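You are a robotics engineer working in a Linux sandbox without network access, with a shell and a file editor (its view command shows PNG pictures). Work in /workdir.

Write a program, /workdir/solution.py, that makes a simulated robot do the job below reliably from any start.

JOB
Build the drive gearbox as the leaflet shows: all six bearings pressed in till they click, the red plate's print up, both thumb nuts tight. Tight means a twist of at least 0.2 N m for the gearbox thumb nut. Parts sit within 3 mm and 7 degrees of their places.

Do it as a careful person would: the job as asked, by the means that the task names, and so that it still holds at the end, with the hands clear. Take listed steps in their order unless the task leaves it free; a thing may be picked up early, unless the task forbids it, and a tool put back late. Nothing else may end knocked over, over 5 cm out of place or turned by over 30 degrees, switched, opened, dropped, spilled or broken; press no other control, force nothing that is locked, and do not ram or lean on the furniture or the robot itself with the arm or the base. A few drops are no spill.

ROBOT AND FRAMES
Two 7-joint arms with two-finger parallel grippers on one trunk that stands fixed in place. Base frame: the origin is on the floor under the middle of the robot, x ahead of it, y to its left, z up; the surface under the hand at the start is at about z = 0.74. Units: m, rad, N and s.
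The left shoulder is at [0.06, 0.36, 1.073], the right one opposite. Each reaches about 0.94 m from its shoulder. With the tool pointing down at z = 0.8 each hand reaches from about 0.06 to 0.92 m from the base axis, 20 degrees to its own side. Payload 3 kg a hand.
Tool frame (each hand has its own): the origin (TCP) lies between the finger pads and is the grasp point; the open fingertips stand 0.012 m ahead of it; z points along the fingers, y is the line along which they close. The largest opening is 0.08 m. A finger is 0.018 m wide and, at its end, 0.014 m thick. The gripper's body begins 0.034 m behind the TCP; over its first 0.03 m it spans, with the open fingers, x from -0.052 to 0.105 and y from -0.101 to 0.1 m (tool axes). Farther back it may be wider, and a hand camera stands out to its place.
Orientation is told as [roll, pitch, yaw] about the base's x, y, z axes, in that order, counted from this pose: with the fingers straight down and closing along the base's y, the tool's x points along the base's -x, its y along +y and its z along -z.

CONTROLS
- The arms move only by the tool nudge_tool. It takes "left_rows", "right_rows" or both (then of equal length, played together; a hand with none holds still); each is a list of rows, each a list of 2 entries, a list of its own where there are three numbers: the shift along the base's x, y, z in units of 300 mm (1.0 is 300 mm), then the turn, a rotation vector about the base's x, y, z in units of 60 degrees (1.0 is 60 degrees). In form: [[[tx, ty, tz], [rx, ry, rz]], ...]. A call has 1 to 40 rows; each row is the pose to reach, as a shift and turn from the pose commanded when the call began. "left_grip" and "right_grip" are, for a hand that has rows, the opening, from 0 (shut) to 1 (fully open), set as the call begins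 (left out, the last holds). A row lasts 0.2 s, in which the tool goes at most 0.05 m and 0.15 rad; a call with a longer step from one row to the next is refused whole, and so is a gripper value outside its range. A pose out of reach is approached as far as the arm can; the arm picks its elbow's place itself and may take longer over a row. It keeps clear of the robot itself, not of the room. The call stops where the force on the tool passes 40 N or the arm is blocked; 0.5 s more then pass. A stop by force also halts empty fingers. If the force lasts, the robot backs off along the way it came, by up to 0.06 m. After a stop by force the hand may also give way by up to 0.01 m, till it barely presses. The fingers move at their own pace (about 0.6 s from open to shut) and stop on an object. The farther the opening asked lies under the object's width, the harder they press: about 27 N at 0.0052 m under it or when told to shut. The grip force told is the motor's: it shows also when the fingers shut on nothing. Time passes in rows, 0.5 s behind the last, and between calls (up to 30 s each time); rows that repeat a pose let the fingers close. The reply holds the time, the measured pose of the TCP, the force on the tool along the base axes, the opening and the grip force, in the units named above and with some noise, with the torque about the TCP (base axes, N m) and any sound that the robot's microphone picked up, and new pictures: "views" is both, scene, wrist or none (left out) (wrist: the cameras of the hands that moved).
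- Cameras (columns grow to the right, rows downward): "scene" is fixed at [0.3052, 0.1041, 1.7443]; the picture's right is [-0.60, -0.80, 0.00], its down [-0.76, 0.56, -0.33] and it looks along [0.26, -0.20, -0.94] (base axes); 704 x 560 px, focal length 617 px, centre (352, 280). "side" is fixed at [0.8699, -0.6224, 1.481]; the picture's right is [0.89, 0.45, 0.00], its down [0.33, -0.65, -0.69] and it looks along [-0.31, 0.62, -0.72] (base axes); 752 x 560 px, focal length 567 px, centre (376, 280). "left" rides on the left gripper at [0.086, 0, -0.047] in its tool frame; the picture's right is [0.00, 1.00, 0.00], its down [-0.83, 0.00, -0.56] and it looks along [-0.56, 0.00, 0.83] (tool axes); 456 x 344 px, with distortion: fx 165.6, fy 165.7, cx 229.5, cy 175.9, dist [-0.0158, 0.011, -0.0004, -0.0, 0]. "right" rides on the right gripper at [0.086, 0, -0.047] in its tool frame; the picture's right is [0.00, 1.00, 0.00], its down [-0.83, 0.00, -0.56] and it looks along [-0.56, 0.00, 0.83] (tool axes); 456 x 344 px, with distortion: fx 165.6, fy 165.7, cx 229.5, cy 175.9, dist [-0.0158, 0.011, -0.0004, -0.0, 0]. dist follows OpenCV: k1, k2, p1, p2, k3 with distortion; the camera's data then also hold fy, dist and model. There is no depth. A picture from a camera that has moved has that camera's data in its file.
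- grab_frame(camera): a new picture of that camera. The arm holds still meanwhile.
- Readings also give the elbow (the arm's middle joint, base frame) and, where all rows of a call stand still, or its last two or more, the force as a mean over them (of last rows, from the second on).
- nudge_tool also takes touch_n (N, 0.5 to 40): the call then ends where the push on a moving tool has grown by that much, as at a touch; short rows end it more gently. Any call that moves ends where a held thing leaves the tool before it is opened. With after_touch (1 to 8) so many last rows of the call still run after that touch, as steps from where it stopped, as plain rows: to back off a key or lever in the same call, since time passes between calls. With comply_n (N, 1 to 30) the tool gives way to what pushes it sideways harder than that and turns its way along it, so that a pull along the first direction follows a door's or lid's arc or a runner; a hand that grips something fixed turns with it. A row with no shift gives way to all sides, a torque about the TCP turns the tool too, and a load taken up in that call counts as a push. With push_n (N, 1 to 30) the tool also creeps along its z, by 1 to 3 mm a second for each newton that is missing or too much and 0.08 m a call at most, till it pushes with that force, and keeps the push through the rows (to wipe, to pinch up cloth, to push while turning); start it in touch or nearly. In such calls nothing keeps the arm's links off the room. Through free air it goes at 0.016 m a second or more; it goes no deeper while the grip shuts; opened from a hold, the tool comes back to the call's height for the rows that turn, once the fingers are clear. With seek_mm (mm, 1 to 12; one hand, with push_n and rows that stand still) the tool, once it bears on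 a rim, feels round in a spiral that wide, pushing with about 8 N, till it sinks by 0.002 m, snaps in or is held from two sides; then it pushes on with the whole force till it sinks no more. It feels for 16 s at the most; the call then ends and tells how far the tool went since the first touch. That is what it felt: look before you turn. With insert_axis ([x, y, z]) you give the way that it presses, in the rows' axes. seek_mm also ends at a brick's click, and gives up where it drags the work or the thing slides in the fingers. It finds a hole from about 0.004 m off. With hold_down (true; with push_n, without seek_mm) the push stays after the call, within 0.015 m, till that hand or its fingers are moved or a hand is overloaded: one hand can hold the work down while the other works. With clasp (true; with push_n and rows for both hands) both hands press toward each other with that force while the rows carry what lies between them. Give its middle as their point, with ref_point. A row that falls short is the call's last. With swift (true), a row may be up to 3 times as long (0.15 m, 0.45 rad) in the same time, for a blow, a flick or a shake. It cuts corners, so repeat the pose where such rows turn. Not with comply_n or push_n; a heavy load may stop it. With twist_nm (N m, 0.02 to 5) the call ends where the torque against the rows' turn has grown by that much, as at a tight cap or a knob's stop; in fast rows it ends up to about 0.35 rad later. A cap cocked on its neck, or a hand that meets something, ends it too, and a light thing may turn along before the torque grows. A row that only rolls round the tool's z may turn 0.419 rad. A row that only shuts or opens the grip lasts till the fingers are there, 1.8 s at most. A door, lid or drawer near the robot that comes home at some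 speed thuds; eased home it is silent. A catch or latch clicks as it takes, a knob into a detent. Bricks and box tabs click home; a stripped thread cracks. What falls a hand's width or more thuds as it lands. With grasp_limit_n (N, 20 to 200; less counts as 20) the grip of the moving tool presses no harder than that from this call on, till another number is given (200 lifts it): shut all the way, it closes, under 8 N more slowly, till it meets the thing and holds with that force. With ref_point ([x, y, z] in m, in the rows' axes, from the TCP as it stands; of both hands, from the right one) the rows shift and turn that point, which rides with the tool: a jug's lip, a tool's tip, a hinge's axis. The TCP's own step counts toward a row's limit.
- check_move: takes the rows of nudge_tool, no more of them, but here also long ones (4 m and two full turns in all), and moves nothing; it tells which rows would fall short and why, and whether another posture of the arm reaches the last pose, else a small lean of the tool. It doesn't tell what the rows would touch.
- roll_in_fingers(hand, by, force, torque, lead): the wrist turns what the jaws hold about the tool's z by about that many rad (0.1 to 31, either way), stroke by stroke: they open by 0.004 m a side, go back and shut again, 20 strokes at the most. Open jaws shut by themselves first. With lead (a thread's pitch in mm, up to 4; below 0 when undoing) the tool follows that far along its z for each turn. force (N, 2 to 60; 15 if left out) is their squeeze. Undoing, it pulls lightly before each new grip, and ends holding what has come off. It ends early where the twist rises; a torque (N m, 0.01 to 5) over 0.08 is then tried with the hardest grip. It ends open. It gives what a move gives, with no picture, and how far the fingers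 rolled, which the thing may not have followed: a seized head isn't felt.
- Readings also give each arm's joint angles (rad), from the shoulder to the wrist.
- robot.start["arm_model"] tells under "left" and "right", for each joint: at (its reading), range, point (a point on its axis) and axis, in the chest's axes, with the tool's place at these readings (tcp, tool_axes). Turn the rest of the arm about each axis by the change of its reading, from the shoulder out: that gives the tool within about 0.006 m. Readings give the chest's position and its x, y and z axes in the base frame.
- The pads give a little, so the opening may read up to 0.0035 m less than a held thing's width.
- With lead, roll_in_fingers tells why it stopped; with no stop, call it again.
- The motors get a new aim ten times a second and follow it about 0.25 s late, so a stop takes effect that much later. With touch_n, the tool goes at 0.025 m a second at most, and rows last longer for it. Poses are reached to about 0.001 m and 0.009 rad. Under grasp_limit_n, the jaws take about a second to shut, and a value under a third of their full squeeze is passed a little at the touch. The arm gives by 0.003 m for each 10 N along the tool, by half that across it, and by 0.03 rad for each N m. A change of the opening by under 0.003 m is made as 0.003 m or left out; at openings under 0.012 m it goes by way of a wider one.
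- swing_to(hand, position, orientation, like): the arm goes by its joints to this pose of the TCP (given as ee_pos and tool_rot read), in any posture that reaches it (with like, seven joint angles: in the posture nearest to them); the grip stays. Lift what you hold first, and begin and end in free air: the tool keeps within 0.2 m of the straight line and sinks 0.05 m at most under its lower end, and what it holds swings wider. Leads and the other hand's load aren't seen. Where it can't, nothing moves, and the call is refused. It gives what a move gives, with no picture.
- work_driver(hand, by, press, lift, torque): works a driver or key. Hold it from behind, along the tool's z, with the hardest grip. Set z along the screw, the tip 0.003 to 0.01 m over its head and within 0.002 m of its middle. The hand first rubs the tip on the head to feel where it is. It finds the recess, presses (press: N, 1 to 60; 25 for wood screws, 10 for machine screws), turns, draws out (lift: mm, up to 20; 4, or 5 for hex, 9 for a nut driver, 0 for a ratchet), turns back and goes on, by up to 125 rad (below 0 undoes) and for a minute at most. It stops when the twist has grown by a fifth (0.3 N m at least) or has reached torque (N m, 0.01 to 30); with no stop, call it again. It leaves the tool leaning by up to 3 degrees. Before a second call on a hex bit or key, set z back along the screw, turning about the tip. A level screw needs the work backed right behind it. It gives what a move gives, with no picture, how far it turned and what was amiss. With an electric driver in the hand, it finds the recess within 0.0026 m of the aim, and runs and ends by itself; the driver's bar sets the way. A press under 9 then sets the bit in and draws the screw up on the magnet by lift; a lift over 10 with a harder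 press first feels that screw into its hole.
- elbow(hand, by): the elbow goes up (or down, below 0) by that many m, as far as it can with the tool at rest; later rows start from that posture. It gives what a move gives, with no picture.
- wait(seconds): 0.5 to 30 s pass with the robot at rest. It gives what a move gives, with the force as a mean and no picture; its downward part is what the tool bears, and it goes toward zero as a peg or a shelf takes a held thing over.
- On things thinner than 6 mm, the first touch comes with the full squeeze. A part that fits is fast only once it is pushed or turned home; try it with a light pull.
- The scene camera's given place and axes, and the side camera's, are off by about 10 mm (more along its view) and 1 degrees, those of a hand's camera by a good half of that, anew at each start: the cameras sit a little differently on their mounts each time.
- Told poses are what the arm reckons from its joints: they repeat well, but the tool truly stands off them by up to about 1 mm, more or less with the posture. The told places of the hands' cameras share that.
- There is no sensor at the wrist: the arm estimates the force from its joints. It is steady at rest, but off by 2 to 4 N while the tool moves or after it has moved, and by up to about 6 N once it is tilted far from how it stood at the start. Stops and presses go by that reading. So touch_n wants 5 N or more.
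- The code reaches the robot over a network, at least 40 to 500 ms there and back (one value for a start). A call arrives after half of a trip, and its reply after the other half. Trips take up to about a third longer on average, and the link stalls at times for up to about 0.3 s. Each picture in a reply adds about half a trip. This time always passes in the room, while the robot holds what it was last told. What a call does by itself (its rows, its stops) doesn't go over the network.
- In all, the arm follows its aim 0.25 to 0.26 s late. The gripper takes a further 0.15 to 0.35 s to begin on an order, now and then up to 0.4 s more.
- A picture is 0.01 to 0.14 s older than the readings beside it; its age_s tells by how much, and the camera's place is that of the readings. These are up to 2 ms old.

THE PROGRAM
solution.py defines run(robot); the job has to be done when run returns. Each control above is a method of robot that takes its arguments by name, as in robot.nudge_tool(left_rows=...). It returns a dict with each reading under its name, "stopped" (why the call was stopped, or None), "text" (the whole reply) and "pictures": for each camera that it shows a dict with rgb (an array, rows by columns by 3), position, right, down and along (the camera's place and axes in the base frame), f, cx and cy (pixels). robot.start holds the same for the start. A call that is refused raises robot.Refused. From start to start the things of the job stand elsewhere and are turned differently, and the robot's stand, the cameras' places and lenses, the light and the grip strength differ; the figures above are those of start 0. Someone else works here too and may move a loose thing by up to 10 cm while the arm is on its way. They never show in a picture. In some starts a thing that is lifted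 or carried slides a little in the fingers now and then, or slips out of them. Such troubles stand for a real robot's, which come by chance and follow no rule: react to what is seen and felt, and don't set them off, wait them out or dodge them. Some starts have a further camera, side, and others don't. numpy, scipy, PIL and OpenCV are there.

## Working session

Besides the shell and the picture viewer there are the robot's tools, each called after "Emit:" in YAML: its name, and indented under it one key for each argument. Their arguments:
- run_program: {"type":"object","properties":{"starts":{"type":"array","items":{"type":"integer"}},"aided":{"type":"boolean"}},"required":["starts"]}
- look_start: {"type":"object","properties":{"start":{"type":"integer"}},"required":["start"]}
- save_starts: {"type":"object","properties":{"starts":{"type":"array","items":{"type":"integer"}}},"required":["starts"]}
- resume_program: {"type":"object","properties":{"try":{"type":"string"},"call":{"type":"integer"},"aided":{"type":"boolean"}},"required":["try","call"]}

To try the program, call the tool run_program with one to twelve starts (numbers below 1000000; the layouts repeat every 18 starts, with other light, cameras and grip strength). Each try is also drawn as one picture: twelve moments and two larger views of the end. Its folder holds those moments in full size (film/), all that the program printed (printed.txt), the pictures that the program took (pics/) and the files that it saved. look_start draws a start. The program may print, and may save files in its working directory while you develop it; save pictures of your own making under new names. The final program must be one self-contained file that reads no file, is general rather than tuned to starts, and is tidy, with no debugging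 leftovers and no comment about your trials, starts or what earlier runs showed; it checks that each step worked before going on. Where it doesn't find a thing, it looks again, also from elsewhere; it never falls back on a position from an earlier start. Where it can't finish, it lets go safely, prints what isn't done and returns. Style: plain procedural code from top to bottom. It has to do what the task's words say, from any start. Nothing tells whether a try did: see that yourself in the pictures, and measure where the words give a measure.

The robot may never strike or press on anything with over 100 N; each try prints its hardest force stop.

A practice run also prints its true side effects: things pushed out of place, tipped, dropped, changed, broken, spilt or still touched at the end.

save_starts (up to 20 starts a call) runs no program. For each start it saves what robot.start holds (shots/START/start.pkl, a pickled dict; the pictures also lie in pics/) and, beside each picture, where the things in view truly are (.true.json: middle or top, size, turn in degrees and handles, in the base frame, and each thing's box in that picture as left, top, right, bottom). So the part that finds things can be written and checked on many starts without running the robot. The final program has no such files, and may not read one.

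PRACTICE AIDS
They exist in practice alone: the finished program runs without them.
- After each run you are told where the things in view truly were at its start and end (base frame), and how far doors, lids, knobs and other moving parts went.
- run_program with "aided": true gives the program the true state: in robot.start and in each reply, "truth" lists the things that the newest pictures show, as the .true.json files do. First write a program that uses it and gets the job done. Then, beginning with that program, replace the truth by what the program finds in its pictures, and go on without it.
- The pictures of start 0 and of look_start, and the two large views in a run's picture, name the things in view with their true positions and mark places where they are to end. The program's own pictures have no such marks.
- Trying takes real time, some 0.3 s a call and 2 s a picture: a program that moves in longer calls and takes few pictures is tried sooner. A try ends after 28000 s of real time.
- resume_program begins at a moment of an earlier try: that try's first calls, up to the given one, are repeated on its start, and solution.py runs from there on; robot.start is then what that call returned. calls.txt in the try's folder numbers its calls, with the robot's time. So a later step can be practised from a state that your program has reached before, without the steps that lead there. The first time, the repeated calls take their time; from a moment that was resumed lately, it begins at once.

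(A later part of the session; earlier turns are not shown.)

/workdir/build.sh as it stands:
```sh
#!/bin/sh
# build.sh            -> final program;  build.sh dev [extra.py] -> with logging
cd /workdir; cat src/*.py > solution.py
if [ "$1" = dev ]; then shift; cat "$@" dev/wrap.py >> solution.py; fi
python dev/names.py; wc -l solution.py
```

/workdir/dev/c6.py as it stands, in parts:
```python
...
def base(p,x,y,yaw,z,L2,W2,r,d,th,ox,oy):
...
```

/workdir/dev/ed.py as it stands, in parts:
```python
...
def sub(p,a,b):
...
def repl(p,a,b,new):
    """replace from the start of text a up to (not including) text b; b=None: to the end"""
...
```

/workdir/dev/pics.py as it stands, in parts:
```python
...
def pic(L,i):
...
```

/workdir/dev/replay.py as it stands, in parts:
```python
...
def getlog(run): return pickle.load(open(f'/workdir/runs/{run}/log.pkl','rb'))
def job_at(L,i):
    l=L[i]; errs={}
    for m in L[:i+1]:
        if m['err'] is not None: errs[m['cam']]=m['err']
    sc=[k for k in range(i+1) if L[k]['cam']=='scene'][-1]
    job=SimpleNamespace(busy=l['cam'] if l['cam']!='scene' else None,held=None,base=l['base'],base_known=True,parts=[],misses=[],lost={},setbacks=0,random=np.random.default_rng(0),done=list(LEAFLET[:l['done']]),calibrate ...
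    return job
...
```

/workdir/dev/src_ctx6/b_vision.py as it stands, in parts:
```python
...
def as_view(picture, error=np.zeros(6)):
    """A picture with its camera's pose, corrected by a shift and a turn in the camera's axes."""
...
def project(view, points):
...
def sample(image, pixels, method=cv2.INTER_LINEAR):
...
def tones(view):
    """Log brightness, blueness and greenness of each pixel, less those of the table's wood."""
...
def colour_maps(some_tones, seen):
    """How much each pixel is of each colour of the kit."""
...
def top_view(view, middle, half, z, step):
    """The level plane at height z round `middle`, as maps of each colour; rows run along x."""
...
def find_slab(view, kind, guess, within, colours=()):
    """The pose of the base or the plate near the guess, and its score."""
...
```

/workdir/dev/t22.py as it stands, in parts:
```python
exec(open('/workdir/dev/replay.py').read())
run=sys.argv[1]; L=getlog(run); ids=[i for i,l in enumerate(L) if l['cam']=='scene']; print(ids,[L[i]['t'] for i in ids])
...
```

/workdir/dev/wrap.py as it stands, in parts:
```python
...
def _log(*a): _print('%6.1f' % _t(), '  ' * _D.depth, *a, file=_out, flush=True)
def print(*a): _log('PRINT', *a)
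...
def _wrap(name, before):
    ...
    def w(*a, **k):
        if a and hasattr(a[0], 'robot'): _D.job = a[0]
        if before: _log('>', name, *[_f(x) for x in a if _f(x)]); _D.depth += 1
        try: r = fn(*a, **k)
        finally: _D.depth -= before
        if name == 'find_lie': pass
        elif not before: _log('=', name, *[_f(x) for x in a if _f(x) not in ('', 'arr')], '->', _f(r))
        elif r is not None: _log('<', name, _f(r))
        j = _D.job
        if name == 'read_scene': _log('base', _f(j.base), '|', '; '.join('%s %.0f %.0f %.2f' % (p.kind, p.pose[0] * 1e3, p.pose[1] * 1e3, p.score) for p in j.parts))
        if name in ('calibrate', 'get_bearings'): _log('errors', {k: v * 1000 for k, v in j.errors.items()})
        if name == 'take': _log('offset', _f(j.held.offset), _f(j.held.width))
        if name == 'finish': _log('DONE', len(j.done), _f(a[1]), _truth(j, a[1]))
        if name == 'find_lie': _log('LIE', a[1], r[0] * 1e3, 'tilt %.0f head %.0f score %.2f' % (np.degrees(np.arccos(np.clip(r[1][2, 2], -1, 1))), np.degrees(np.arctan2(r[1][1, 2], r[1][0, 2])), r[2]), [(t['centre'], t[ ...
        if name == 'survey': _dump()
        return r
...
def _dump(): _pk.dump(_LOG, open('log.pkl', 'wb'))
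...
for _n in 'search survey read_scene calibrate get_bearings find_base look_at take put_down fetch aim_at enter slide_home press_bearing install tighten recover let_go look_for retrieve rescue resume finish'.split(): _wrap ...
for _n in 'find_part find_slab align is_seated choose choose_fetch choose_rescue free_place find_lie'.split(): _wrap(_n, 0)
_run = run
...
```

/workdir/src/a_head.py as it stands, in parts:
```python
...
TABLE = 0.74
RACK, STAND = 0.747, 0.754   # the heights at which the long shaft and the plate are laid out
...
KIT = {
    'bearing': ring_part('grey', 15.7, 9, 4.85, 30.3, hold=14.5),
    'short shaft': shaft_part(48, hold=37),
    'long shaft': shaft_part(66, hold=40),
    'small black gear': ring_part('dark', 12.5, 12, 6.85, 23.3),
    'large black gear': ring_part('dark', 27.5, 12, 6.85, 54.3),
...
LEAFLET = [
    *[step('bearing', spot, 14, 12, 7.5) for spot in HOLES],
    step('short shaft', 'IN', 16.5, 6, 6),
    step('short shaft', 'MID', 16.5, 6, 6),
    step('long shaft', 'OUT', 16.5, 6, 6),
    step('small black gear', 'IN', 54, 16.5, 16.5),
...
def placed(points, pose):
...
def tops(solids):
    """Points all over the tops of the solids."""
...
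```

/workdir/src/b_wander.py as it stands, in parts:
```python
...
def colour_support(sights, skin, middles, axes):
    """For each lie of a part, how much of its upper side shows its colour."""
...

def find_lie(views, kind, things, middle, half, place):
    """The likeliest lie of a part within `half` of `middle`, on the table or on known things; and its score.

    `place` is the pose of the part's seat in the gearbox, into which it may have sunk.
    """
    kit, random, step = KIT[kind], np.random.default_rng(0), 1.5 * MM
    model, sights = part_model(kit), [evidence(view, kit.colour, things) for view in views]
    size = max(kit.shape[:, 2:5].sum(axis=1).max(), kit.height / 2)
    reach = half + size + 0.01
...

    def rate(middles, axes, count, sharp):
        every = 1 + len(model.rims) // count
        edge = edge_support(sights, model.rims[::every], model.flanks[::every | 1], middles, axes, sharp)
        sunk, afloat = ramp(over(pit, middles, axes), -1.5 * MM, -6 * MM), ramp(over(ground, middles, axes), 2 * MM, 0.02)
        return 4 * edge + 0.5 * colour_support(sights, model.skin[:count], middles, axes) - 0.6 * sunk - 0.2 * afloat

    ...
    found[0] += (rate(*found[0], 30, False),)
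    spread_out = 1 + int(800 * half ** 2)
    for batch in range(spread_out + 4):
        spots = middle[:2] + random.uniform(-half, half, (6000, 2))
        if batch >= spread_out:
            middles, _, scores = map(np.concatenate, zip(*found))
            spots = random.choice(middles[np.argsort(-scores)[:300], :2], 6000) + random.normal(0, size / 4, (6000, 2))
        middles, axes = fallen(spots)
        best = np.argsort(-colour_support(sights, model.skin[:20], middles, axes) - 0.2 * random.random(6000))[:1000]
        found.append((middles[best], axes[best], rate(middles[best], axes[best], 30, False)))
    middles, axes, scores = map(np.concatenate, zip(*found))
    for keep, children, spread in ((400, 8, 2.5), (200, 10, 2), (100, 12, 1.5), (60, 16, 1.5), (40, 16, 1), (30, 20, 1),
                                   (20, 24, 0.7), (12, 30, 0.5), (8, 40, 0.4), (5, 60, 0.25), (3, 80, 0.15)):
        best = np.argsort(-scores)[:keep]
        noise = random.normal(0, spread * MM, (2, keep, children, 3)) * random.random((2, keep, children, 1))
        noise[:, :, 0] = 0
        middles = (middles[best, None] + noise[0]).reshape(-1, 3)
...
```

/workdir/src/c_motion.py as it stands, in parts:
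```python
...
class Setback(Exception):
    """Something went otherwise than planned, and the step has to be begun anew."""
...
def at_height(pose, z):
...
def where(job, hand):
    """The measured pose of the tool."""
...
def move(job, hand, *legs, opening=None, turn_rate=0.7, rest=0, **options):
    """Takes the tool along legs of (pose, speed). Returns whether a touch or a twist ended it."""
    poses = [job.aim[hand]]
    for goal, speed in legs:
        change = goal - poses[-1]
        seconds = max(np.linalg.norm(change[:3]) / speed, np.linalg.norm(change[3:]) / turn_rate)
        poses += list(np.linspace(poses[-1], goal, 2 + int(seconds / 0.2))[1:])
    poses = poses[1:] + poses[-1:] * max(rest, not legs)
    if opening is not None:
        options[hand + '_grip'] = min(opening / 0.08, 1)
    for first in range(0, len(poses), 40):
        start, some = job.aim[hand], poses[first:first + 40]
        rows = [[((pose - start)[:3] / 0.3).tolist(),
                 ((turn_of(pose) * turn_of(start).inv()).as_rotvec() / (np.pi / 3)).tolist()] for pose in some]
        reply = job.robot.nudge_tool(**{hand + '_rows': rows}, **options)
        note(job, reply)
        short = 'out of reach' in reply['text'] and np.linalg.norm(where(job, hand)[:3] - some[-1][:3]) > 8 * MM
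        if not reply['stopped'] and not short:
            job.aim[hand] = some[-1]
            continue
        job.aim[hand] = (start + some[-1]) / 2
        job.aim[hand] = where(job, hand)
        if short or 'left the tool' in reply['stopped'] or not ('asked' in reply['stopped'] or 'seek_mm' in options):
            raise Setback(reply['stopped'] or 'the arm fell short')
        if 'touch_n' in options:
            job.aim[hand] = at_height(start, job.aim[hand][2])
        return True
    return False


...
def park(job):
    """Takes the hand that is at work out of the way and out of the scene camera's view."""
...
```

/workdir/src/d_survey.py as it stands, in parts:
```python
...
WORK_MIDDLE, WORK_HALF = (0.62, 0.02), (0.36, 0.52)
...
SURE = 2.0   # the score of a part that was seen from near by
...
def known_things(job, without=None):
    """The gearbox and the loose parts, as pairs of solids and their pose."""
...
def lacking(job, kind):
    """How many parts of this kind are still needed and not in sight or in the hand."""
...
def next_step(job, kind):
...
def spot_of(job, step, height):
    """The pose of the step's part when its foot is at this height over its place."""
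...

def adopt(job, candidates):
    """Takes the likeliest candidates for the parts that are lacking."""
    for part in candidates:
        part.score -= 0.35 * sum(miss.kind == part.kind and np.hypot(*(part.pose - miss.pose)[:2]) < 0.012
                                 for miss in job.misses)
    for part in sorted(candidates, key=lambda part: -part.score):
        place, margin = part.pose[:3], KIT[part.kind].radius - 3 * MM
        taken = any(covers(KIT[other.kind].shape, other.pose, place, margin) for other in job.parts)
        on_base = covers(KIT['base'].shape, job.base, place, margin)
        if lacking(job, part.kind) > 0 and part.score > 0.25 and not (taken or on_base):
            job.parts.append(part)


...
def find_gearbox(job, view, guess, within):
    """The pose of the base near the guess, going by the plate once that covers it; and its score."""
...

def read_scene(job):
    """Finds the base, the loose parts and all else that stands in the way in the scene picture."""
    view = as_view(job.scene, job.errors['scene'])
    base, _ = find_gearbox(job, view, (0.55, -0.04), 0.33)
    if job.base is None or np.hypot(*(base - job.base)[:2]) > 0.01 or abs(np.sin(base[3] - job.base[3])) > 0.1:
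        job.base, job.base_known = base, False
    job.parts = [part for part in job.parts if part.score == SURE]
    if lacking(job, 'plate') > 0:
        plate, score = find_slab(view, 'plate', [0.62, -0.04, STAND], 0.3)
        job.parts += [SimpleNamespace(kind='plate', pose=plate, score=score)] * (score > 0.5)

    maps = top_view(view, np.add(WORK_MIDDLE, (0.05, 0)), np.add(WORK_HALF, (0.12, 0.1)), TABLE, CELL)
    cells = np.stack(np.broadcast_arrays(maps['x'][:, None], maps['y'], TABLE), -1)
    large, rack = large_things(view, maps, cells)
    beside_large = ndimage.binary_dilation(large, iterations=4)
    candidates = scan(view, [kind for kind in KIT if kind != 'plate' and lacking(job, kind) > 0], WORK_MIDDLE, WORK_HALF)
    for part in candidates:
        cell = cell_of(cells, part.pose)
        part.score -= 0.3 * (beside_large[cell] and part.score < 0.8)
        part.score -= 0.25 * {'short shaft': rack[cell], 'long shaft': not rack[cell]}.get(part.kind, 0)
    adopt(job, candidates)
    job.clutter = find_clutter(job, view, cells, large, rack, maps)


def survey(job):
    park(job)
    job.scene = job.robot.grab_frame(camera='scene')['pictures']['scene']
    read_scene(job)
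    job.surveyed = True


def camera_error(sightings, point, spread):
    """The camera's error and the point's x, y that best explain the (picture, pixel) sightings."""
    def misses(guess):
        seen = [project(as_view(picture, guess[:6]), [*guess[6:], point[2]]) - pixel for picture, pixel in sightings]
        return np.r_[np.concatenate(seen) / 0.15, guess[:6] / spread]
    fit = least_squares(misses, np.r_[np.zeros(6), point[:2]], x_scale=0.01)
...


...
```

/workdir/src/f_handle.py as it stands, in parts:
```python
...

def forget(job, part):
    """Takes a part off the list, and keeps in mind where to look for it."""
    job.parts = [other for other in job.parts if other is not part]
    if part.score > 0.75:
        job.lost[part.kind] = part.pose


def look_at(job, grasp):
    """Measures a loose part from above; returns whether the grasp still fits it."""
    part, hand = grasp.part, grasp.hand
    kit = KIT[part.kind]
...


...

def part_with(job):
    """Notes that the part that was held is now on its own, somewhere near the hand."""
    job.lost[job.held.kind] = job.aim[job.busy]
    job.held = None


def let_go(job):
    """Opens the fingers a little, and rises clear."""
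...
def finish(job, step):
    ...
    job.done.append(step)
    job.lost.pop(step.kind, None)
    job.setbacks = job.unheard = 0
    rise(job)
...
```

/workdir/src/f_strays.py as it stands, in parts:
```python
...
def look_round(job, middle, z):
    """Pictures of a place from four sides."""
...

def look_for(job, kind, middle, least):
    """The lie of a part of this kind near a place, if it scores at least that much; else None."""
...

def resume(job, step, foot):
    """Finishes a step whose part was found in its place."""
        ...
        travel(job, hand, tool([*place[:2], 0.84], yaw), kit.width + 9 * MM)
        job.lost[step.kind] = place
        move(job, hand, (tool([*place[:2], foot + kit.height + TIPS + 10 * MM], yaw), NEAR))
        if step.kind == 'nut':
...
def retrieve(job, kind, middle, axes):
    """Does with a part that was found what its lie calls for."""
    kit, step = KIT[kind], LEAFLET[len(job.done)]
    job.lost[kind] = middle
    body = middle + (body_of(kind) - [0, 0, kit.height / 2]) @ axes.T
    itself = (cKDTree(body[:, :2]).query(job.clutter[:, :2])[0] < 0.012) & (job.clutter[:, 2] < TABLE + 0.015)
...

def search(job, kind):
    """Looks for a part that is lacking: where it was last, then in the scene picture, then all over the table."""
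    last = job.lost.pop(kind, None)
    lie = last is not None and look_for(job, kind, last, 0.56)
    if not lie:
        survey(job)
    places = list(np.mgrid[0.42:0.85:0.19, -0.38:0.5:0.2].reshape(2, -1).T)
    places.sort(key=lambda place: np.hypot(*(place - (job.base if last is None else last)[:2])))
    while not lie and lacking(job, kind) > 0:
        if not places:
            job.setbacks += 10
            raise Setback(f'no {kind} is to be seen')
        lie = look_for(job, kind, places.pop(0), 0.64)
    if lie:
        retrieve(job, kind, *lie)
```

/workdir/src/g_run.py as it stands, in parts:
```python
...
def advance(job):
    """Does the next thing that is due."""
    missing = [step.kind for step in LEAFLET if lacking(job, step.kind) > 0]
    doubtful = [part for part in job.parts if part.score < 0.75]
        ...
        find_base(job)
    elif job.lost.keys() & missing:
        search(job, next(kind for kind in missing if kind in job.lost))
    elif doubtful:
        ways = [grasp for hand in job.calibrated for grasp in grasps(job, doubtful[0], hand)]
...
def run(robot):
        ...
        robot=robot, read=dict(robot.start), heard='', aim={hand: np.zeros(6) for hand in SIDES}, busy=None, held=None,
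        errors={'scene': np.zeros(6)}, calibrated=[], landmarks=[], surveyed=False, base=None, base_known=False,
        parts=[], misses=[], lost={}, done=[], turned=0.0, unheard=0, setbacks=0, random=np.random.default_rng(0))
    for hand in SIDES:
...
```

View /workdir/v/diff.png

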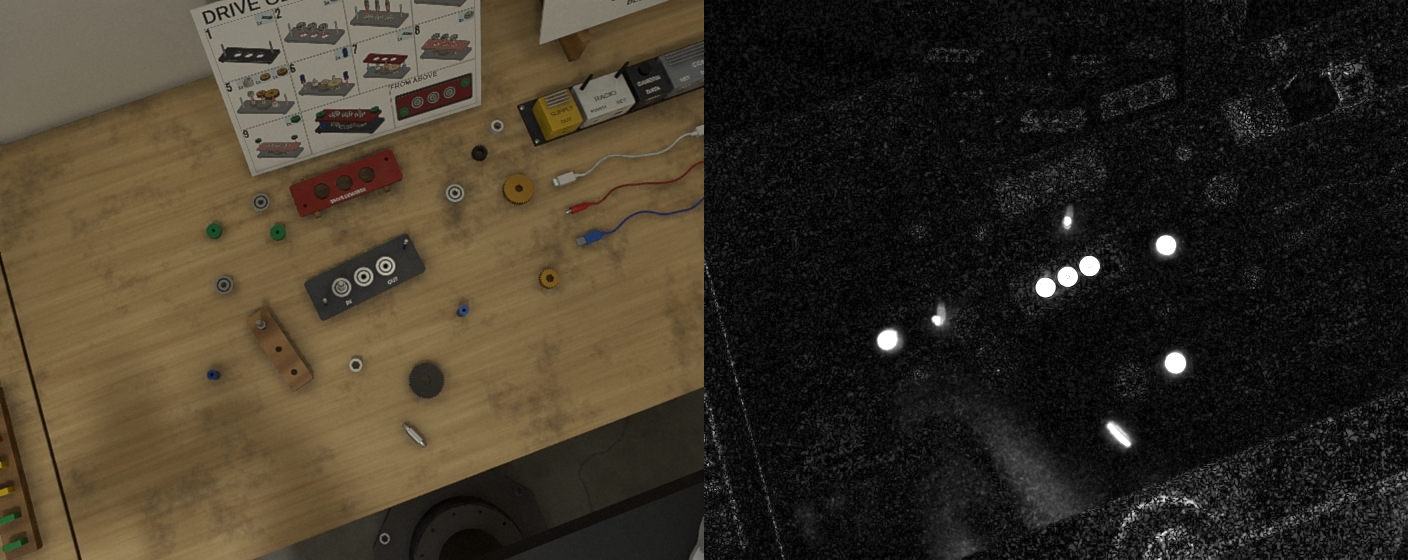

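```bash
cd /workdir; cat dev/ed.py; cp -r src dev/src_ctx7
cat > /tmp/e1.py <<'E'
exec(open('/workdir/dev/ed.py').read())
W='/workdir/src/b_wander.py'; S='/workdir/src/f_strays.py'
sub(C,"""        if short or 'left the tool' in reply['stopped'] or not ('asked' in reply['stopped'] or 'seek_mm' in options):
""","""        if short or 'left the tool' in reply['stopped'] or not options.keys() & {'touch_n', 'seek_mm'}:
""")
sub(W,"def find_lie(views, kind, things, middle, half, place):","def find_lie(views, scene, kind, things, middle, half, place):")
sub(W,"""    def rate(middles, axes, count, sharp):
""","""    def looks(middles, axes, count):
        \"\"\"The part's colour speaks for a lie; that the scene always showed a thing there speaks against it.\"\"\"
        points = middles[:, None] + model.skin[:20, 0] @ axes.transpose(0, 2, 1)
        old = sample(scene.old, project(scene, points)).mean(axis=1) * np.where(abs(axes[:, 2, 2]) > 0.98, 0.4, 1.4)
        return colour_support(sights, model.skin[:count], middles, axes) - old

    def rate(middles, axes, count, sharp):
""")
sub(W,"0.5 * colour_support(sights, model.skin[:count], middles, axes) - 0.6","0.5 * looks(middles, axes, count) - 0.6")
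sub(W,"np.argsort(-colour_support(sights, model.skin[:20], middles, axes) - 0.2","np.argsort(-looks(middles, axes, 20) - 0.2")
repl(D,"def read_scene(job):","    maps = top_view(view, np.add(WORK_MIDDLE",'''def silhouettes(view, things):
    """The pixels that the things cover, and a margin round them."""
    mask = np.zeros(view.hand.shape, np.uint8)
    for solids, pose in things:
        points = placed(np.vstack([tops(solids), tops(solids) * [1, 1, 0]]), pose)
        cv2.fillConvexPoly(mask, cv2.convexHull(project(view, points).round().astype(np.int32)), 1)
    return ndimage.binary_dilation(mask, iterations=3)


def compare_scene(job):
    """The scene's view, with maps of the things that are new since the first picture and of those that are old."""
    view = as_view(job.scenes[-1], job.errors['scene'])
    first, now = (cv2.GaussianBlur(job.scenes[k]['rgb'].astype(np.float32), (0, 0), 1) for k in (0, -1))
    changed = np.linalg.norm(now - first, axis=2) > 0.2 * (np.maximum(now, first).max(axis=2) + 40)
    changed |= silhouettes(view, job.touched)
    view.colours = colour_maps(tones(view), view.hand == 0)
    things = view.colours['thing'] > 0.3
    view.new = ndimage.binary_fill_holes(changed & things).astype(np.float32)
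    old = things & ~ndimage.binary_dilation(changed, iterations=2) & ~silhouettes(view, known_things(job)[:1])
    view.old = np.pad(old[1:-1, 1:-1], 1).astype(np.float32)
    return view


def is_new(view, part):
    middle = part.pose[:3] + [0, 0, KIT[part.kind].height]
    return sample(view.new, project(view, [[middle]]))[0, 0] > 0.5


def read_scene(job):
    """Finds the base, the parts that stand as they were laid out, and all else that is in the way."""
    if not job.base_known:
        job.base, _ = find_gearbox(job, as_view(job.scenes[-1], job.errors['scene']), (0.55, -0.04), 0.33)
    view = compare_scene(job)
    job.parts = [part for part in job.parts if part.score == SURE]
    if lacking(job, 'plate') > 0:
        pose, score = find_slab(view, 'plate', [0.62, -0.04, STAND], 0.3)
        plate = SimpleNamespace(kind='plate', pose=pose, score=score)
        job.parts += [plate] * bool(score > 0.5 and not is_new(view, plate))

''')
sub(D,"    adopt(job, candidates)\n","    adopt(job, [part for part in candidates if not is_new(view, part)])\n")
sub(D,"    job.scene = job.robot.grab_frame(camera='scene')['pictures']['scene']\n","    job.scenes[1:] = [job.robot.grab_frame(camera='scene')['pictures']['scene']]\n")
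s=open(D).read(); s=s.replace("as_view(job.scene,","as_view(job.scenes[-1],"); open(D,'w').write(s)
sub(F,"    forget(job, part)\n    move(job, hand, (at_height(pose, job.aim","    forget(job, part)\n    job.touched.append((kit.shape, part.pose))\n    move(job, hand, (at_height(pose, job.aim")
sub(G,"errors={'scene': np.zeros(6)}, calibrated=[], landmarks=[], surveyed=False, base=None, base_known=False,\n        parts=[], misses=[], lost={}, done=[], turned=0.0, unheard=0, setbacks=0, random=np.random.default_rng(0))",
 "scenes=[], errors={'scene': np.zeros(6)}, calibrated=[], landmarks=[], surveyed=False, base=None,\n        base_known=False, parts=[], touched=[], misses=[], lost={}, done=[], turned=0.0, unheard=0, setbacks=0,\n        random=np.random.default_rng(0))")
repl(S,"def look_for(","def resume(",'''def look_for(job, scene, kind, place, half, least):
    """The lie of a part of this kind within `half` of a place, if it scores at least that much; else None."""
    step, z = next_step(job, kind), 0.865 if half > 0.05 or kind == 'plate' else 0.83
    for _ in range(2):
        views = look_round(job, place, z)
        middle, axes, score = find_lie(views, scene, kind, known_things(job), place, half, spot_of(job, step, step.seat))
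        if score < least:
            return None
        if np.hypot(*(middle - place)[:2]) < 0.015 and z - middle[2] < 0.09:
            break
        place, half = middle, 0.012
        z = middle[2] + (0.105 if kind == 'plate' else 0.075)
    return middle, axes


def new_places(job, scene, kind):
    """The places beside the gearbox at which the scene shows something new of this kind's colour."""
    labels, count = ndimage.label((scene.new > 0) & ~silhouettes(scene, known_things(job)))
    tint, picture, places = scene.colours[KIT[kind].colour], scene.picture, []
    areas = ndimage.sum(tint, labels, np.arange(1, count + 1))
    for label in 1 + np.argsort(-areas)[:min(np.sum(areas > 12), 4)]:
        row, column = ndimage.center_of_mass(tint, labels, label)
        ray = scene.axes @ [column - picture['cx'], row - picture['cy'], picture['f']]
        place = scene.eye + ray * (TABLE + 0.012 - scene.eye[2]) / ray[2]
        places += [place] * bool(np.all(abs(place[:2] - WORK_MIDDLE) < np.add(WORK_HALF, 0.08)))
    return places


''')
repl(S,"def search(",None,'''def search(job, kind):
    """Looks for a part that is lacking: where the scene has changed, on the gearbox, then all over the table."""
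    survey(job)
    scene, last = compare_scene(job), job.lost.get(kind, job.base)
    grid = np.mgrid[0.42:0.85:0.19, -0.38:0.5:0.2, TABLE:1].reshape(3, -1).T
    looks = [(place, 0.03, 0.5) for place in new_places(job, scene, kind)] + [(job.base[:3], 0.12, 0.56)]
    looks += [(place, 0.12, 0.64) for place in sorted(grid, key=lambda place: np.hypot(*(place - last[:3])[:2]))]
    if lacking(job, kind) > 0:
        for place, half, least in looks:
            lie = look_for(job, scene, kind, place, half, least)
            if lie:
                return retrieve(job, kind, *lie)
        job.setbacks += 10
        raise Setback(f'no {kind} is to be seen')
''')
E
python /tmp/e1.py; grep -n "job.scene\b" src/* dev/wrap.py; tail -25 src/f_strays.py
```

```text
B,C,D,E_,F,G,A=['/workdir/src/'+n for n in ('b_vision.py','c_motion.py','d_survey.py','e_plan.py','f_handle.py','g_run.py','a_head.py')]
def _p(p): return p if p[0]=='/' else '/workdir/'+p
def sub(p,a,b):
    p=_p(p); s=open(p).read()
    if s.count(a)!=1: print('!! SUB FAILED',p,s.count(a),a[:80]); return
    open(p,'w').write(s.replace(a,b))
def repl(p,a,b,new):
    """replace from the start of text a up to (not including) text b; b=None: to the end"""
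    p=_p(p); s=open(p).read()
    if s.count(a)!=1 or (b and b not in s[s.index(a)+1:]): print('!! REPL FAILED',p,s.count(a),a[:80]); return
    i=s.index(a); j=s.index(b,i+1) if b else len(s); open(p,'w').write(s[:i]+new+s[j:])
    pose = np.r_[middle - [0, 0, kit.height / 2], np.arctan2(axes[1, 0], axes[0, 0]) * (kind == 'plate')]
    seat = spot_of(job, step, step.release if kind == 'nut' else step.seat)
    ground = min([TABLE, {'long shaft': RACK, 'plate': STAND}.get(kind, TABLE)], key=lambda z: abs(z - pose[2]))
    if upright and kind == step.kind and np.hypot(*(pose - seat)[:2]) < 3.5 * MM and pose[2] < seat[2] + 4 * MM:
        resume(job, step, pose[2])
    elif upright and pose[2] < ground + 3.5 * MM and not covers(KIT['base'].shape, job.base, middle, 0):
        job.parts.append(SimpleNamespace(kind=kind, pose=at_height(pose, ground), score=SURE))
    else:
        rescue(job, kind, middle, axes)


def search(job, kind):
    """Looks for a part that is lacking: where the scene has changed, on the gearbox, then all over the table."""
    survey(job)
    scene, last = compare_scene(job), job.lost.get(kind, job.base)
    grid = np.mgrid[0.42:0.85:0.19, -0.38:0.5:0.2, TABLE:1].reshape(3, -1).T
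    looks = [(place, 0.03, 0.5) for place in new_places(job, scene, kind)] + [(job.base[:3], 0.12, 0.56)]
    looks += [(place, 0.12, 0.64) for place in sorted(grid, key=lambda place: np.hypot(*(place - last[:3])[:2]))]
    if lacking(job, kind) > 0:
        for place, half, least in looks:
            lie = look_for(job, scene, kind, place, half, least)
            if lie:
                return retrieve(job, kind, *lie)
        job.setbacks += 10
        raise Setback(f'no {kind} is to be seen')
```

```bash
cd /workdir; cat > /tmp/e2.py <<'E'
exec(open('/workdir/dev/ed.py').read())
W='/workdir/src/b_wander.py'; S='/workdir/src/f_strays.py'
repl(D,"def compare_scene(job):","def read_scene(job):",'''def compare_scene(job):
    """The scene's view, with maps of the things that are new since the first picture, old, or gone."""
    view = as_view(job.scenes[-1], job.errors['scene'])
    first, now = (cv2.GaussianBlur(job.scenes[k]['rgb'].astype(np.float32), (0, 0), 1) for k in (0, -1))
    changed = np.linalg.norm(now - first, axis=2) > 0.2 * (np.maximum(now, first).max(axis=2) + 40)
    changed |= silhouettes(view, job.touched)
    view.colours = colour_maps(tones(view), view.hand == 0)
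    things = ndimage.binary_fill_holes(view.colours['thing'] > 0.3)
    view.new = ndimage.binary_fill_holes(changed & things)
    view.gone = changed & ~ndimage.binary_dilation(things, iterations=3)
    old = things & ~ndimage.binary_dilation(changed, iterations=2) & ~silhouettes(view, known_things(job)[:1])
    view.old = np.pad(old[1:-1, 1:-1], 1).astype(np.float32)
    return view


def marked(view, mask, part):
    """Whether the mask is set where the view shows the part's top."""
    top = part.pose[:3] + [0, 0, KIT[part.kind].height]
    return bool(sample(mask.astype(np.uint8), project(view, [[top]]), cv2.INTER_NEAREST))


''')
sub(D,"job.parts += [plate] * bool(score > 0.5 and not is_new(view, plate))","job.parts += [plate] * (score > 0.5 and not marked(view, view.new, plate))")
sub(D,"if not is_new(view, part)])","if not marked(view, view.new, part)])")
repl(D,"def survey(job):","def camera_error(",'''def photograph(job):
    """Takes a picture of the scene without the arms, and keeps it beside the first one."""
    park(job)
    job.scenes[1:] = [job.robot.grab_frame(camera='scene')['pictures']['scene']]


def survey(job):
    photograph(job)
    read_scene(job)
    job.surveyed = True


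''')
repl(S,"def look_for(","def new_places(",'''def look_for(job, scene, kind, place, half):
    """The score and the lie of the likeliest part of this kind within `half` of a place."""
    step, z = next_step(job, kind), 0.865 if half > 0.05 or kind == 'plate' else 0.83
    for _ in range(2):
        views = look_round(job, place, z)
        middle, axes, score = find_lie(views, scene, kind, known_things(job), place, half, spot_of(job, step, step.seat))
        if score < 0.5 or (np.hypot(*(middle - place)[:2]) < 0.015 and z - middle[2] < 0.11):
            break
        place, half, z = middle, 0.012, middle[2] + (0.105 if kind == 'plate' else 0.075)
    return score, middle, axes


''')
sub(S,"(scene.new > 0) & ~","scene.new & ~")
sub(S,"[:min(np.sum(areas > 12), 4)]","[:min(np.sum(areas > 12), 3)]")
repl(S,"def search(",None,'''def search(job, kind):
    """Looks for a part that is lacking: where the scene has changed, on the gearbox, then all over the table."""
    photograph(job)
    scene, found = compare_scene(job), [(0.58,)]
    job.parts = [part for part in job.parts if not marked(scene, scene.gone, part)]
    looks = [(place, 0.03, 0.15) for place in new_places(job, scene, kind)] + [(job.base[:3], 0.12, 0)] * bool(job.touched)
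    for place, half, credit in looks:
        score, *lie = look_for(job, scene, kind, place, half)
        found.append((score + credit, *lie))
        if score + credit > 0.85:
            break
    _, *lie = max(found, key=lambda find: find[0])
    if lie:
        return retrieve(job, kind, *lie)
    read_scene(job)
    if lacking(job, kind) > 0:
        for place in np.mgrid[0.42:0.85:0.19, -0.38:0.5:0.2, TABLE:1].reshape(3, -1).T:
            score, *lie = look_for(job, scene, kind, place, 0.12)
            if score > 0.66:
                return retrieve(job, kind, *lie)
        job.setbacks += 10
        raise Setback(f'no {kind} is to be seen')
''')
sub(S,"    job.lost[kind] = middle\n","")
sub(S,"        job.lost[step.kind] = place\n","")
repl(F,"def forget(","def look_at(",'''def forget(job, part):
    job.parts = [other for other in job.parts if other is not part]


''')
repl(F,"def part_with(","def let_go(","")
sub(F,"    part_with(job)\n    move(","    job.held = None\n    move(")
sub(F,"        part_with(job)\n","        job.held = None\n")
sub(F,"    job.lost.pop(step.kind, None)\n","")
sub(G,"        part_with(job)\n","        job.held = None\n")
sub(G,"""    elif job.lost.keys() & missing:
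        search(job, next(kind for kind in missing if kind in job.lost))
""","")
sub(G,"missing = [step.kind for step in LEAFLET if","missing = [step.kind for step in LEAFLET[len(job.done):] if")
sub(G," lost={},","")
sub('dev/wrap.py',"if name == 'survey': _dump()","if name in ('survey', 'search'): _dump()")
sub('dev/wrap.py',"_log('LIE', a[1],","a = a[1:]; _log('LIE', a[1],")
sub('dev/wrap.py',"free_place find_lie'","free_place find_lie new_places'")
sub('dev/replay.py',"scene=pic(L,sc))","touched=[],scenes=[pic(L,0),pic(L,sc)])")
E
python /tmp/e2.py; grep -n "lost\|part_with" src/*; ./build.sh; cat > dev/t23.py <<'E'
exec(open('/workdir/dev/replay.py').read())
out=[]
for run in sys.argv[1:]:
    L=getlog(run); ids=[i for i,l in enumerate(L) if l['cam']=='scene']
    for i in ids[1:]:
        l=L[i]
        if l['base'] is None: continue
        job=job_at(L,i); job.parts=[SimpleNamespace(kind=k,pose=p,score=1) for k,p in l['parts']]
        sc=compare_scene(job)
        gone=[p.kind for p in job.parts if marked(sc,sc.gone,p)]
        res={c:[tuple((p[:2]*1e3).round().astype(int).tolist()) for p in new_places(job,sc,k)] for c,k in dict(grey='bearing',dark='small black gear',bronze='small bronze gear',blue='standoff',green='nut',red='plate').items()}
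        print(run[4:],i,int(l['t']),l['done'],'gone',gone,{k:v for k,v in res.items() if v})
    im=sc.picture['rgb'][...,::-1].copy(); im[sc.old>0]//=3; im[sc.new&~silhouettes(sc,known_things(job))]=(255,0,255); im[sc.gone]=(0,255,0); out.append(im)
cv2.imwrite('/workdir/v/diff.png',np.vstack([np.hstack(out[k:k+2]) for k in range(0,min(len(out),4)-1,2)]))
E
python dev/t23.py 024_start200 022_start200 022_start202 022_start207 022_start203 022_start209 022_start211 022_start205 022_start206 022_start208| cut -c1-170
```

```text
unused globals []
long lines 11
1803 solution.py
start200 78 577 4 gone [] {'grey': [(387, 63)], 'dark': [(389, 61)]}
start200 101 1084 19 gone [] {'dark': [(633, 233)]}
start200 106 1110 19 gone [] {'dark': [(633, 233)]}
start200 111 1136 19 gone [] {'dark': [(633, 233)]}
start200 116 1165 19 gone [] {'dark': [(633, 233)]}
start200 121 1191 19 gone [] {'dark': [(633, 233)]}
start200 126 1217 19 gone [] {'dark': [(633, 233)]}
start200 131 1242 19 gone [] {'dark': [(633, 233)]}
start200 136 1268 19 gone [] {'dark': [(633, 233)]}
start200 141 1294 19 gone [] {'dark': [(633, 233)]}
start200 146 1320 19 gone [] {'dark': [(633, 233)]}
start200 151 1346 19 gone [] {'dark': [(633, 233)]}
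start200 156 1372 19 gone [] {'dark': [(633, 233)]}
start200 161 1400 19 gone [] {'dark': [(633, 233)]}
start202 20 126 0 gone [] {}
start202 24 169 0 gone [] {}
start202 29 233 0 gone [] {}
start202 35 437 0 gone [] {}
start202 40 644 0 gone [] {}
start202 45 867 0 gone [] {}
start202 50 1058 0 gone [] {}
start202 53 1094 0 gone [] {}
start202 58 1275 0 gone [] {}
start207 38 234 0 gone [] {'grey': [(471, -323), (530, -330), (544, -318)], 'dark': [(478, -328), (648, 235)], 'blue': [(545, -334)]}
start207 53 329 0 gone [] {'grey': [(471, -323), (450, -103), (530, -330)], 'dark': [(477, -328), (451, -104), (648, 235)], 'blue': [(545, -334)]}
start207 67 417 0 gone [] {'grey': [(357, 0), (471, -323), (451, -104)], 'dark': [(478, -329), (451, -104), (358, -2)], 'blue': [(545, -334), (357, 0)]}
start207 88 548 0 gone [] {'grey': [(358, 0), (472, -323), (377, -236)], 'dark': [(379, -233), (478, -328), (451, -104)], 'blue': [(545, -334), (356, 0)]}
start207 125 777 0 gone [] {'grey': [(357, 0), (470, -322), (377, -236)], 'dark': [(472, -322), (379, -234), (451, -103)], 'blue': [(545, -334), (356, 0)]}
start207 152 940 0 gone [] {'grey': [(357, 0), (467, -318), (377, -236)], 'dark': [(454, -303), (379, -233), (451, -104)], 'blue': [(644, -72), (545, -334), (357, 0)]}
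start207 192 1172 0 gone [] {'grey': [(357, 0), (467, -318), (377, -236)], 'dark': [(454, -303), (379, -234), (451, -103)], 'bronze': [(351, 160), (360, 144)], 'blue': [(
start207 193 1172 0 gone [] {'grey': [(358, 0), (466, -318), (377, -236)], 'dark': [(454, -303), (379, -234), (451, -103)], 'bronze': [(351, 160), (360, 143)], 'blue': [(
start203 98 1121 19 gone [] {}
start203 103 1151 19 gone [] {'grey': [(208, 607)], 'dark': [(208, 608)]}
start203 108 1179 19 gone [] {'grey': [(207, 607)], 'dark': [(207, 607)]}
start203 113 1207 19 gone [] {'grey': [(206, 607)], 'dark': [(207, 609), (745, 305)]}
start203 118 1236 19 gone [] {}
start203 123 1264 19 gone [] {}
start203 128 1293 19 gone [] {'grey': [(207, 611)], 'dark': [(207, 612)]}
start203 133 1324 19 gone [] {'grey': [(206, 612)], 'dark': [(207, 614)]}
start203 138 1353 19 gone [] {}
start203 143 1383 19 gone [] {'grey': [(207, 609)], 'dark': [(207, 609)]}
start203 148 1413 19 gone [] {}
start203 153 1441 19 gone [] {'grey': [(207, 607)], 'dark': [(207, 608)]}
start203 158 1471 19 gone [] {'grey': [(208, 608)], 'dark': [(208, 609)]}
start209 97 1215 19 gone [] {'dark': [(666, 251)]}
start209 104 1257 19 gone ['nut'] {'dark': [(666, 251)]}
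start209 110 1297 19 gone [] {'dark': [(666, 251)]}
start209 116 1334 19 gone [] {'dark': [(666, 251)]}
start209 122 1375 19 gone [] {'dark': [(666, 251)]}
start209 128 1414 19 gone [] {'dark': [(666, 251)]}
start209 134 1451 19 gone [] {'dark': [(665, 251)]}
start209 140 1489 19 gone [] {'dark': [(666, 251)]}
start209 146 1526 19 gone [] {'dark': [(666, 251)]}
start209 152 1564 19 gone [] {'dark': [(666, 251)]}
start211 36 241 4 gone [] {'dark': [(548, 190), (242, 11)]}
start211 40 274 4 gone [] {}
start211 43 304 4 gone [] {}
start211 45 330 4 gone [] {}
start211 47 358 4 gone [] {}
start211 50 388 4 gone [] {}
start211 53 418 4 gone [] {}
start205 53 383 0 gone [] {'grey': [(752, 130)], 'dark': [(753, 128), (666, 239)], 'blue': [(753, 131)]}
start205 73 538 0 gone [] {'grey': [(752, 130)], 'dark': [(752, 129), (666, 239)], 'bronze': [(496, 186)], 'blue': [(753, 131)]}
start205 86 617 0 gone [] {'grey': [(752, 130), (415, 112)], 'dark': [(752, 128), (666, 239), (420, 108)], 'bronze': [(496, 185)], 'blue': [(753, 131), (414, 112)]}
start205 95 661 0 gone [] {'grey': [(751, 129), (415, 112)], 'dark': [(752, 128), (666, 239)], 'bronze': [(497, 186), (438, -159), (437, -157)], 'blue': [(753, 130), (414
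start205 110 754 0 gone [] {'grey': [(613, 141), (752, 130), (415, 112)], 'dark': [(752, 128), (532, 185), (622, 136)], 'bronze': [(433, -164), (497, 186), (436, -157)], 
start205 144 990 0 gone [] {'grey': [(602, 148), (752, 130), (415, 112)], 'dark': [(752, 128), (608, 145), (532, 183)], 'bronze': [(496, 186), (439, -158), (436, -157)], 
start205 169 1170 0 gone [] {'grey': [(604, 147), (751, 130), (415, 112)], 'dark': [(752, 128), (610, 143), (666, 239)], 'bronze': [(432, -163), (496, 186), (436, -159)],
start206 36 225 0 gone [] {'grey': [(643, 73), (665, 101)], 'dark': [(729, 247), (639, 68)]}
start206 69 464 0 gone [] {'grey': [(411, 104), (644, 73), (665, 101)], 'dark': [(411, 104), (729, 247), (641, 69)]}
start206 81 540 0 gone [] {'grey': [(411, 104), (644, 74), (665, 101)], 'dark': [(411, 104), (729, 247), (641, 69)]}
start206 148 999 0 gone [] {'grey': [(411, 104), (644, 73), (369, 207)], 'dark': [(411, 104), (729, 247), (370, 211)], 'green': [(369, 209)]}
start206 173 1180 0 gone [] {'grey': [(411, 104), (644, 74), (369, 207)], 'dark': [(411, 104), (369, 207), (729, 247)], 'green': [(369, 209)]}
start208 28 151 0 gone [] {'dark': [(582, 193)], 'blue': [(573, 193)]}
start208 88 625 0 gone [] {'grey': [(731, 241), (577, 193)], 'dark': [(582, 193)], 'blue': [(573, 192)]}
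start208 127 876 0 gone [] {'grey': [(731, 241)], 'dark': [(582, 193)], 'bronze': [(475, 30)], 'blue': [(573, 193)]}
start208 137 933 0 gone [] {'grey': [(731, 241), (578, 193), (714, 368)], 'dark': [(583, 193), (728, 242), (648, 226)], 'bronze': [(475, 30)], 'blue': [(573, 192)]}
start208 152 1030 0 gone [] {'grey': [(731, 241)], 'dark': [(582, 193), (648, 226)], 'bronze': [(475, 30), (728, -207), (758, -212)], 'blue': [(573, 193)]}
start208 173 1187 0 gone [] {'bronze': [(474, 32), (728, -207), (758, -212)], 'blue': [(573, 193)]}
```

View /workdir/v/diff.png

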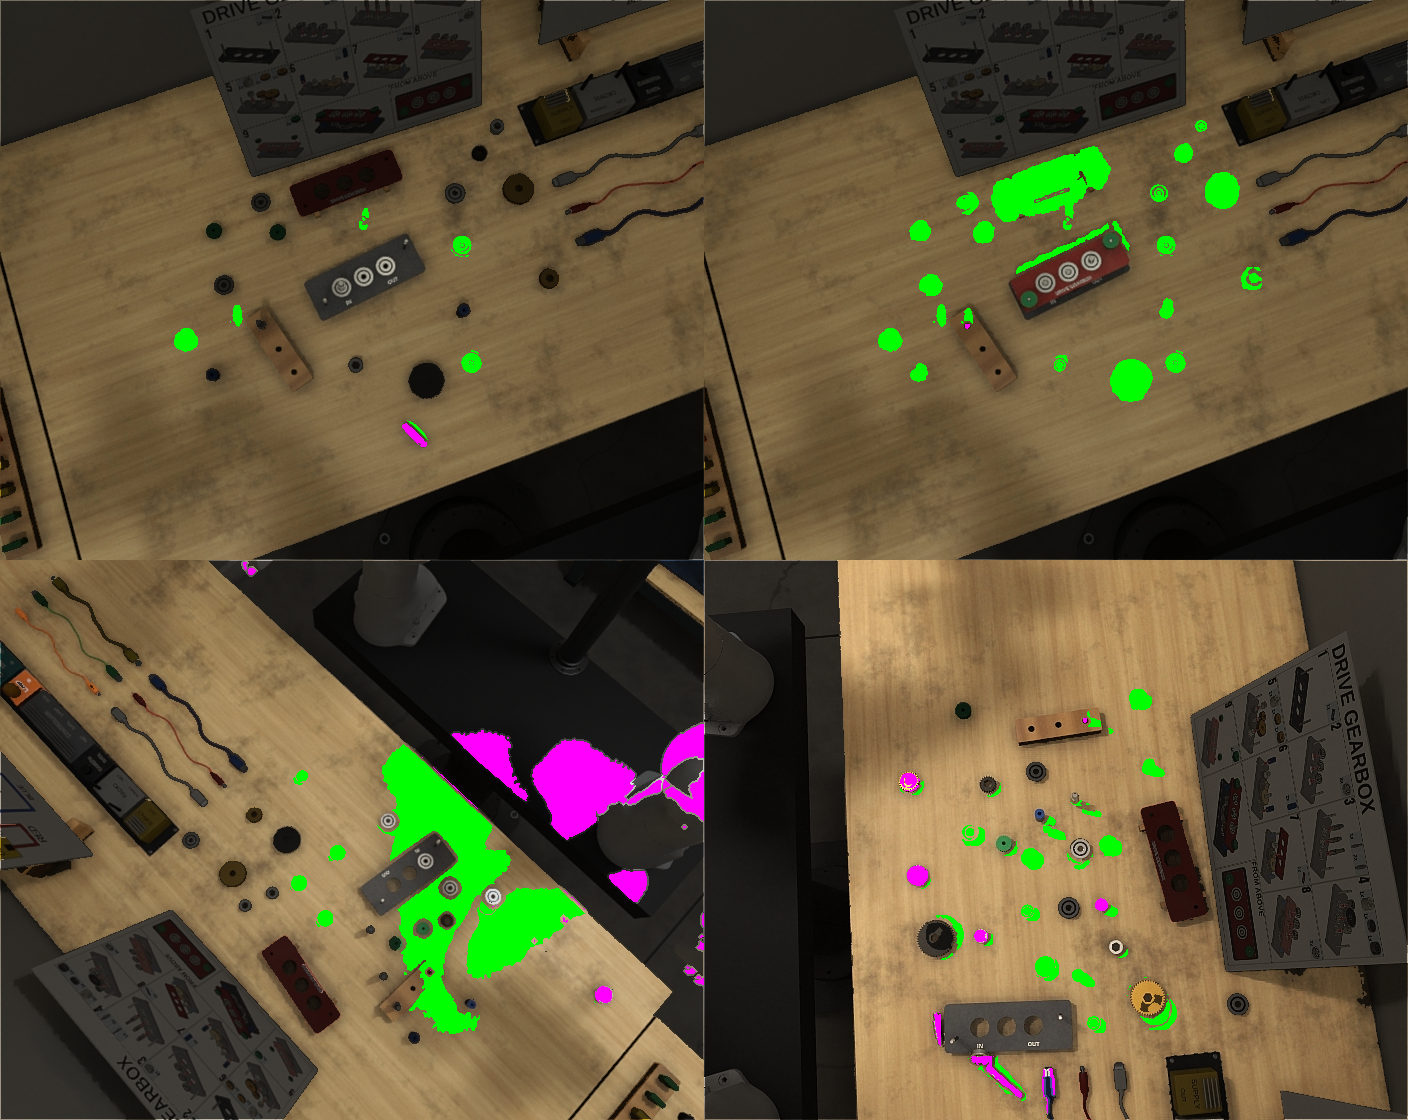

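```bash
cd /workdir; cat > /tmp/e3.py <<'E'
exec(open('/workdir/dev/ed.py').read())
W='/workdir/src/b_wander.py'; S='/workdir/src/f_strays.py'
sub(D,"""    changed = np.linalg.norm(now - first""","""    shade = np.clip(64 * (now.sum(axis=2) + 20) / (first.sum(axis=2) + 20), 1, 255).astype(np.uint8)
    first *= cv2.medianBlur(shade, 51)[..., None] / 64   # the arms' shadows may have moved
    changed = np.linalg.norm(now - first""")
repl(S,"    for label in 1 + np.argsort(-areas)","def resume(",'''    for label in 1 + np.argsort(-areas)[:np.sum(areas > 18)]:
        row, column = ndimage.center_of_mass(tint, labels, label)
        ray = scene.axes @ [column - picture['cx'], row - picture['cy'], picture['f']]
        places.append(scene.eye + ray * (TABLE + 0.012 - scene.eye[2]) / ray[2])
    return [place for place in places if 0.3 < place[0] < 1.0 and abs(place[1]) < 0.7][:3]


''')
E
python /tmp/e3.py; python dev/t23.py 022_start206 022_start203 022_start202 022_start208 022_start211 | awk 'NR%3==0' | cut -c1-170
```

```text
start206 81 540 0 gone [] {'grey': [(411, 104), (644, 74)], 'dark': [(411, 104), (729, 247)]}
start203 98 1121 19 gone [] {}
start203 113 1207 19 gone [] {}
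start203 128 1293 19 gone [] {'dark': [(745, 305)]}
start203 143 1383 19 gone [] {}
start203 158 1471 19 gone [] {}
start202 29 233 0 gone [] {}
start202 45 867 0 gone [] {'grey': [(355, 520)]}
start202 58 1275 0 gone [] {'grey': [(355, 520)]}
start208 127 876 0 gone [] {'grey': [(731, 241), (578, 193)], 'dark': [(582, 193), (648, 226), (728, 242)], 'bronze': [(482, 32), (470, 30)], 'blue': [(573, 193)]}
start208 173 1187 0 gone [] {'grey': [(731, 241), (578, 195), (715, 368)], 'dark': [(581, 196), (648, 226)], 'bronze': [(732, -211), (757, -213), (483, 32)], 'blue': [(57
start211 43 304 4 gone [] {}
start211 50 388 4 gone [] {}
```

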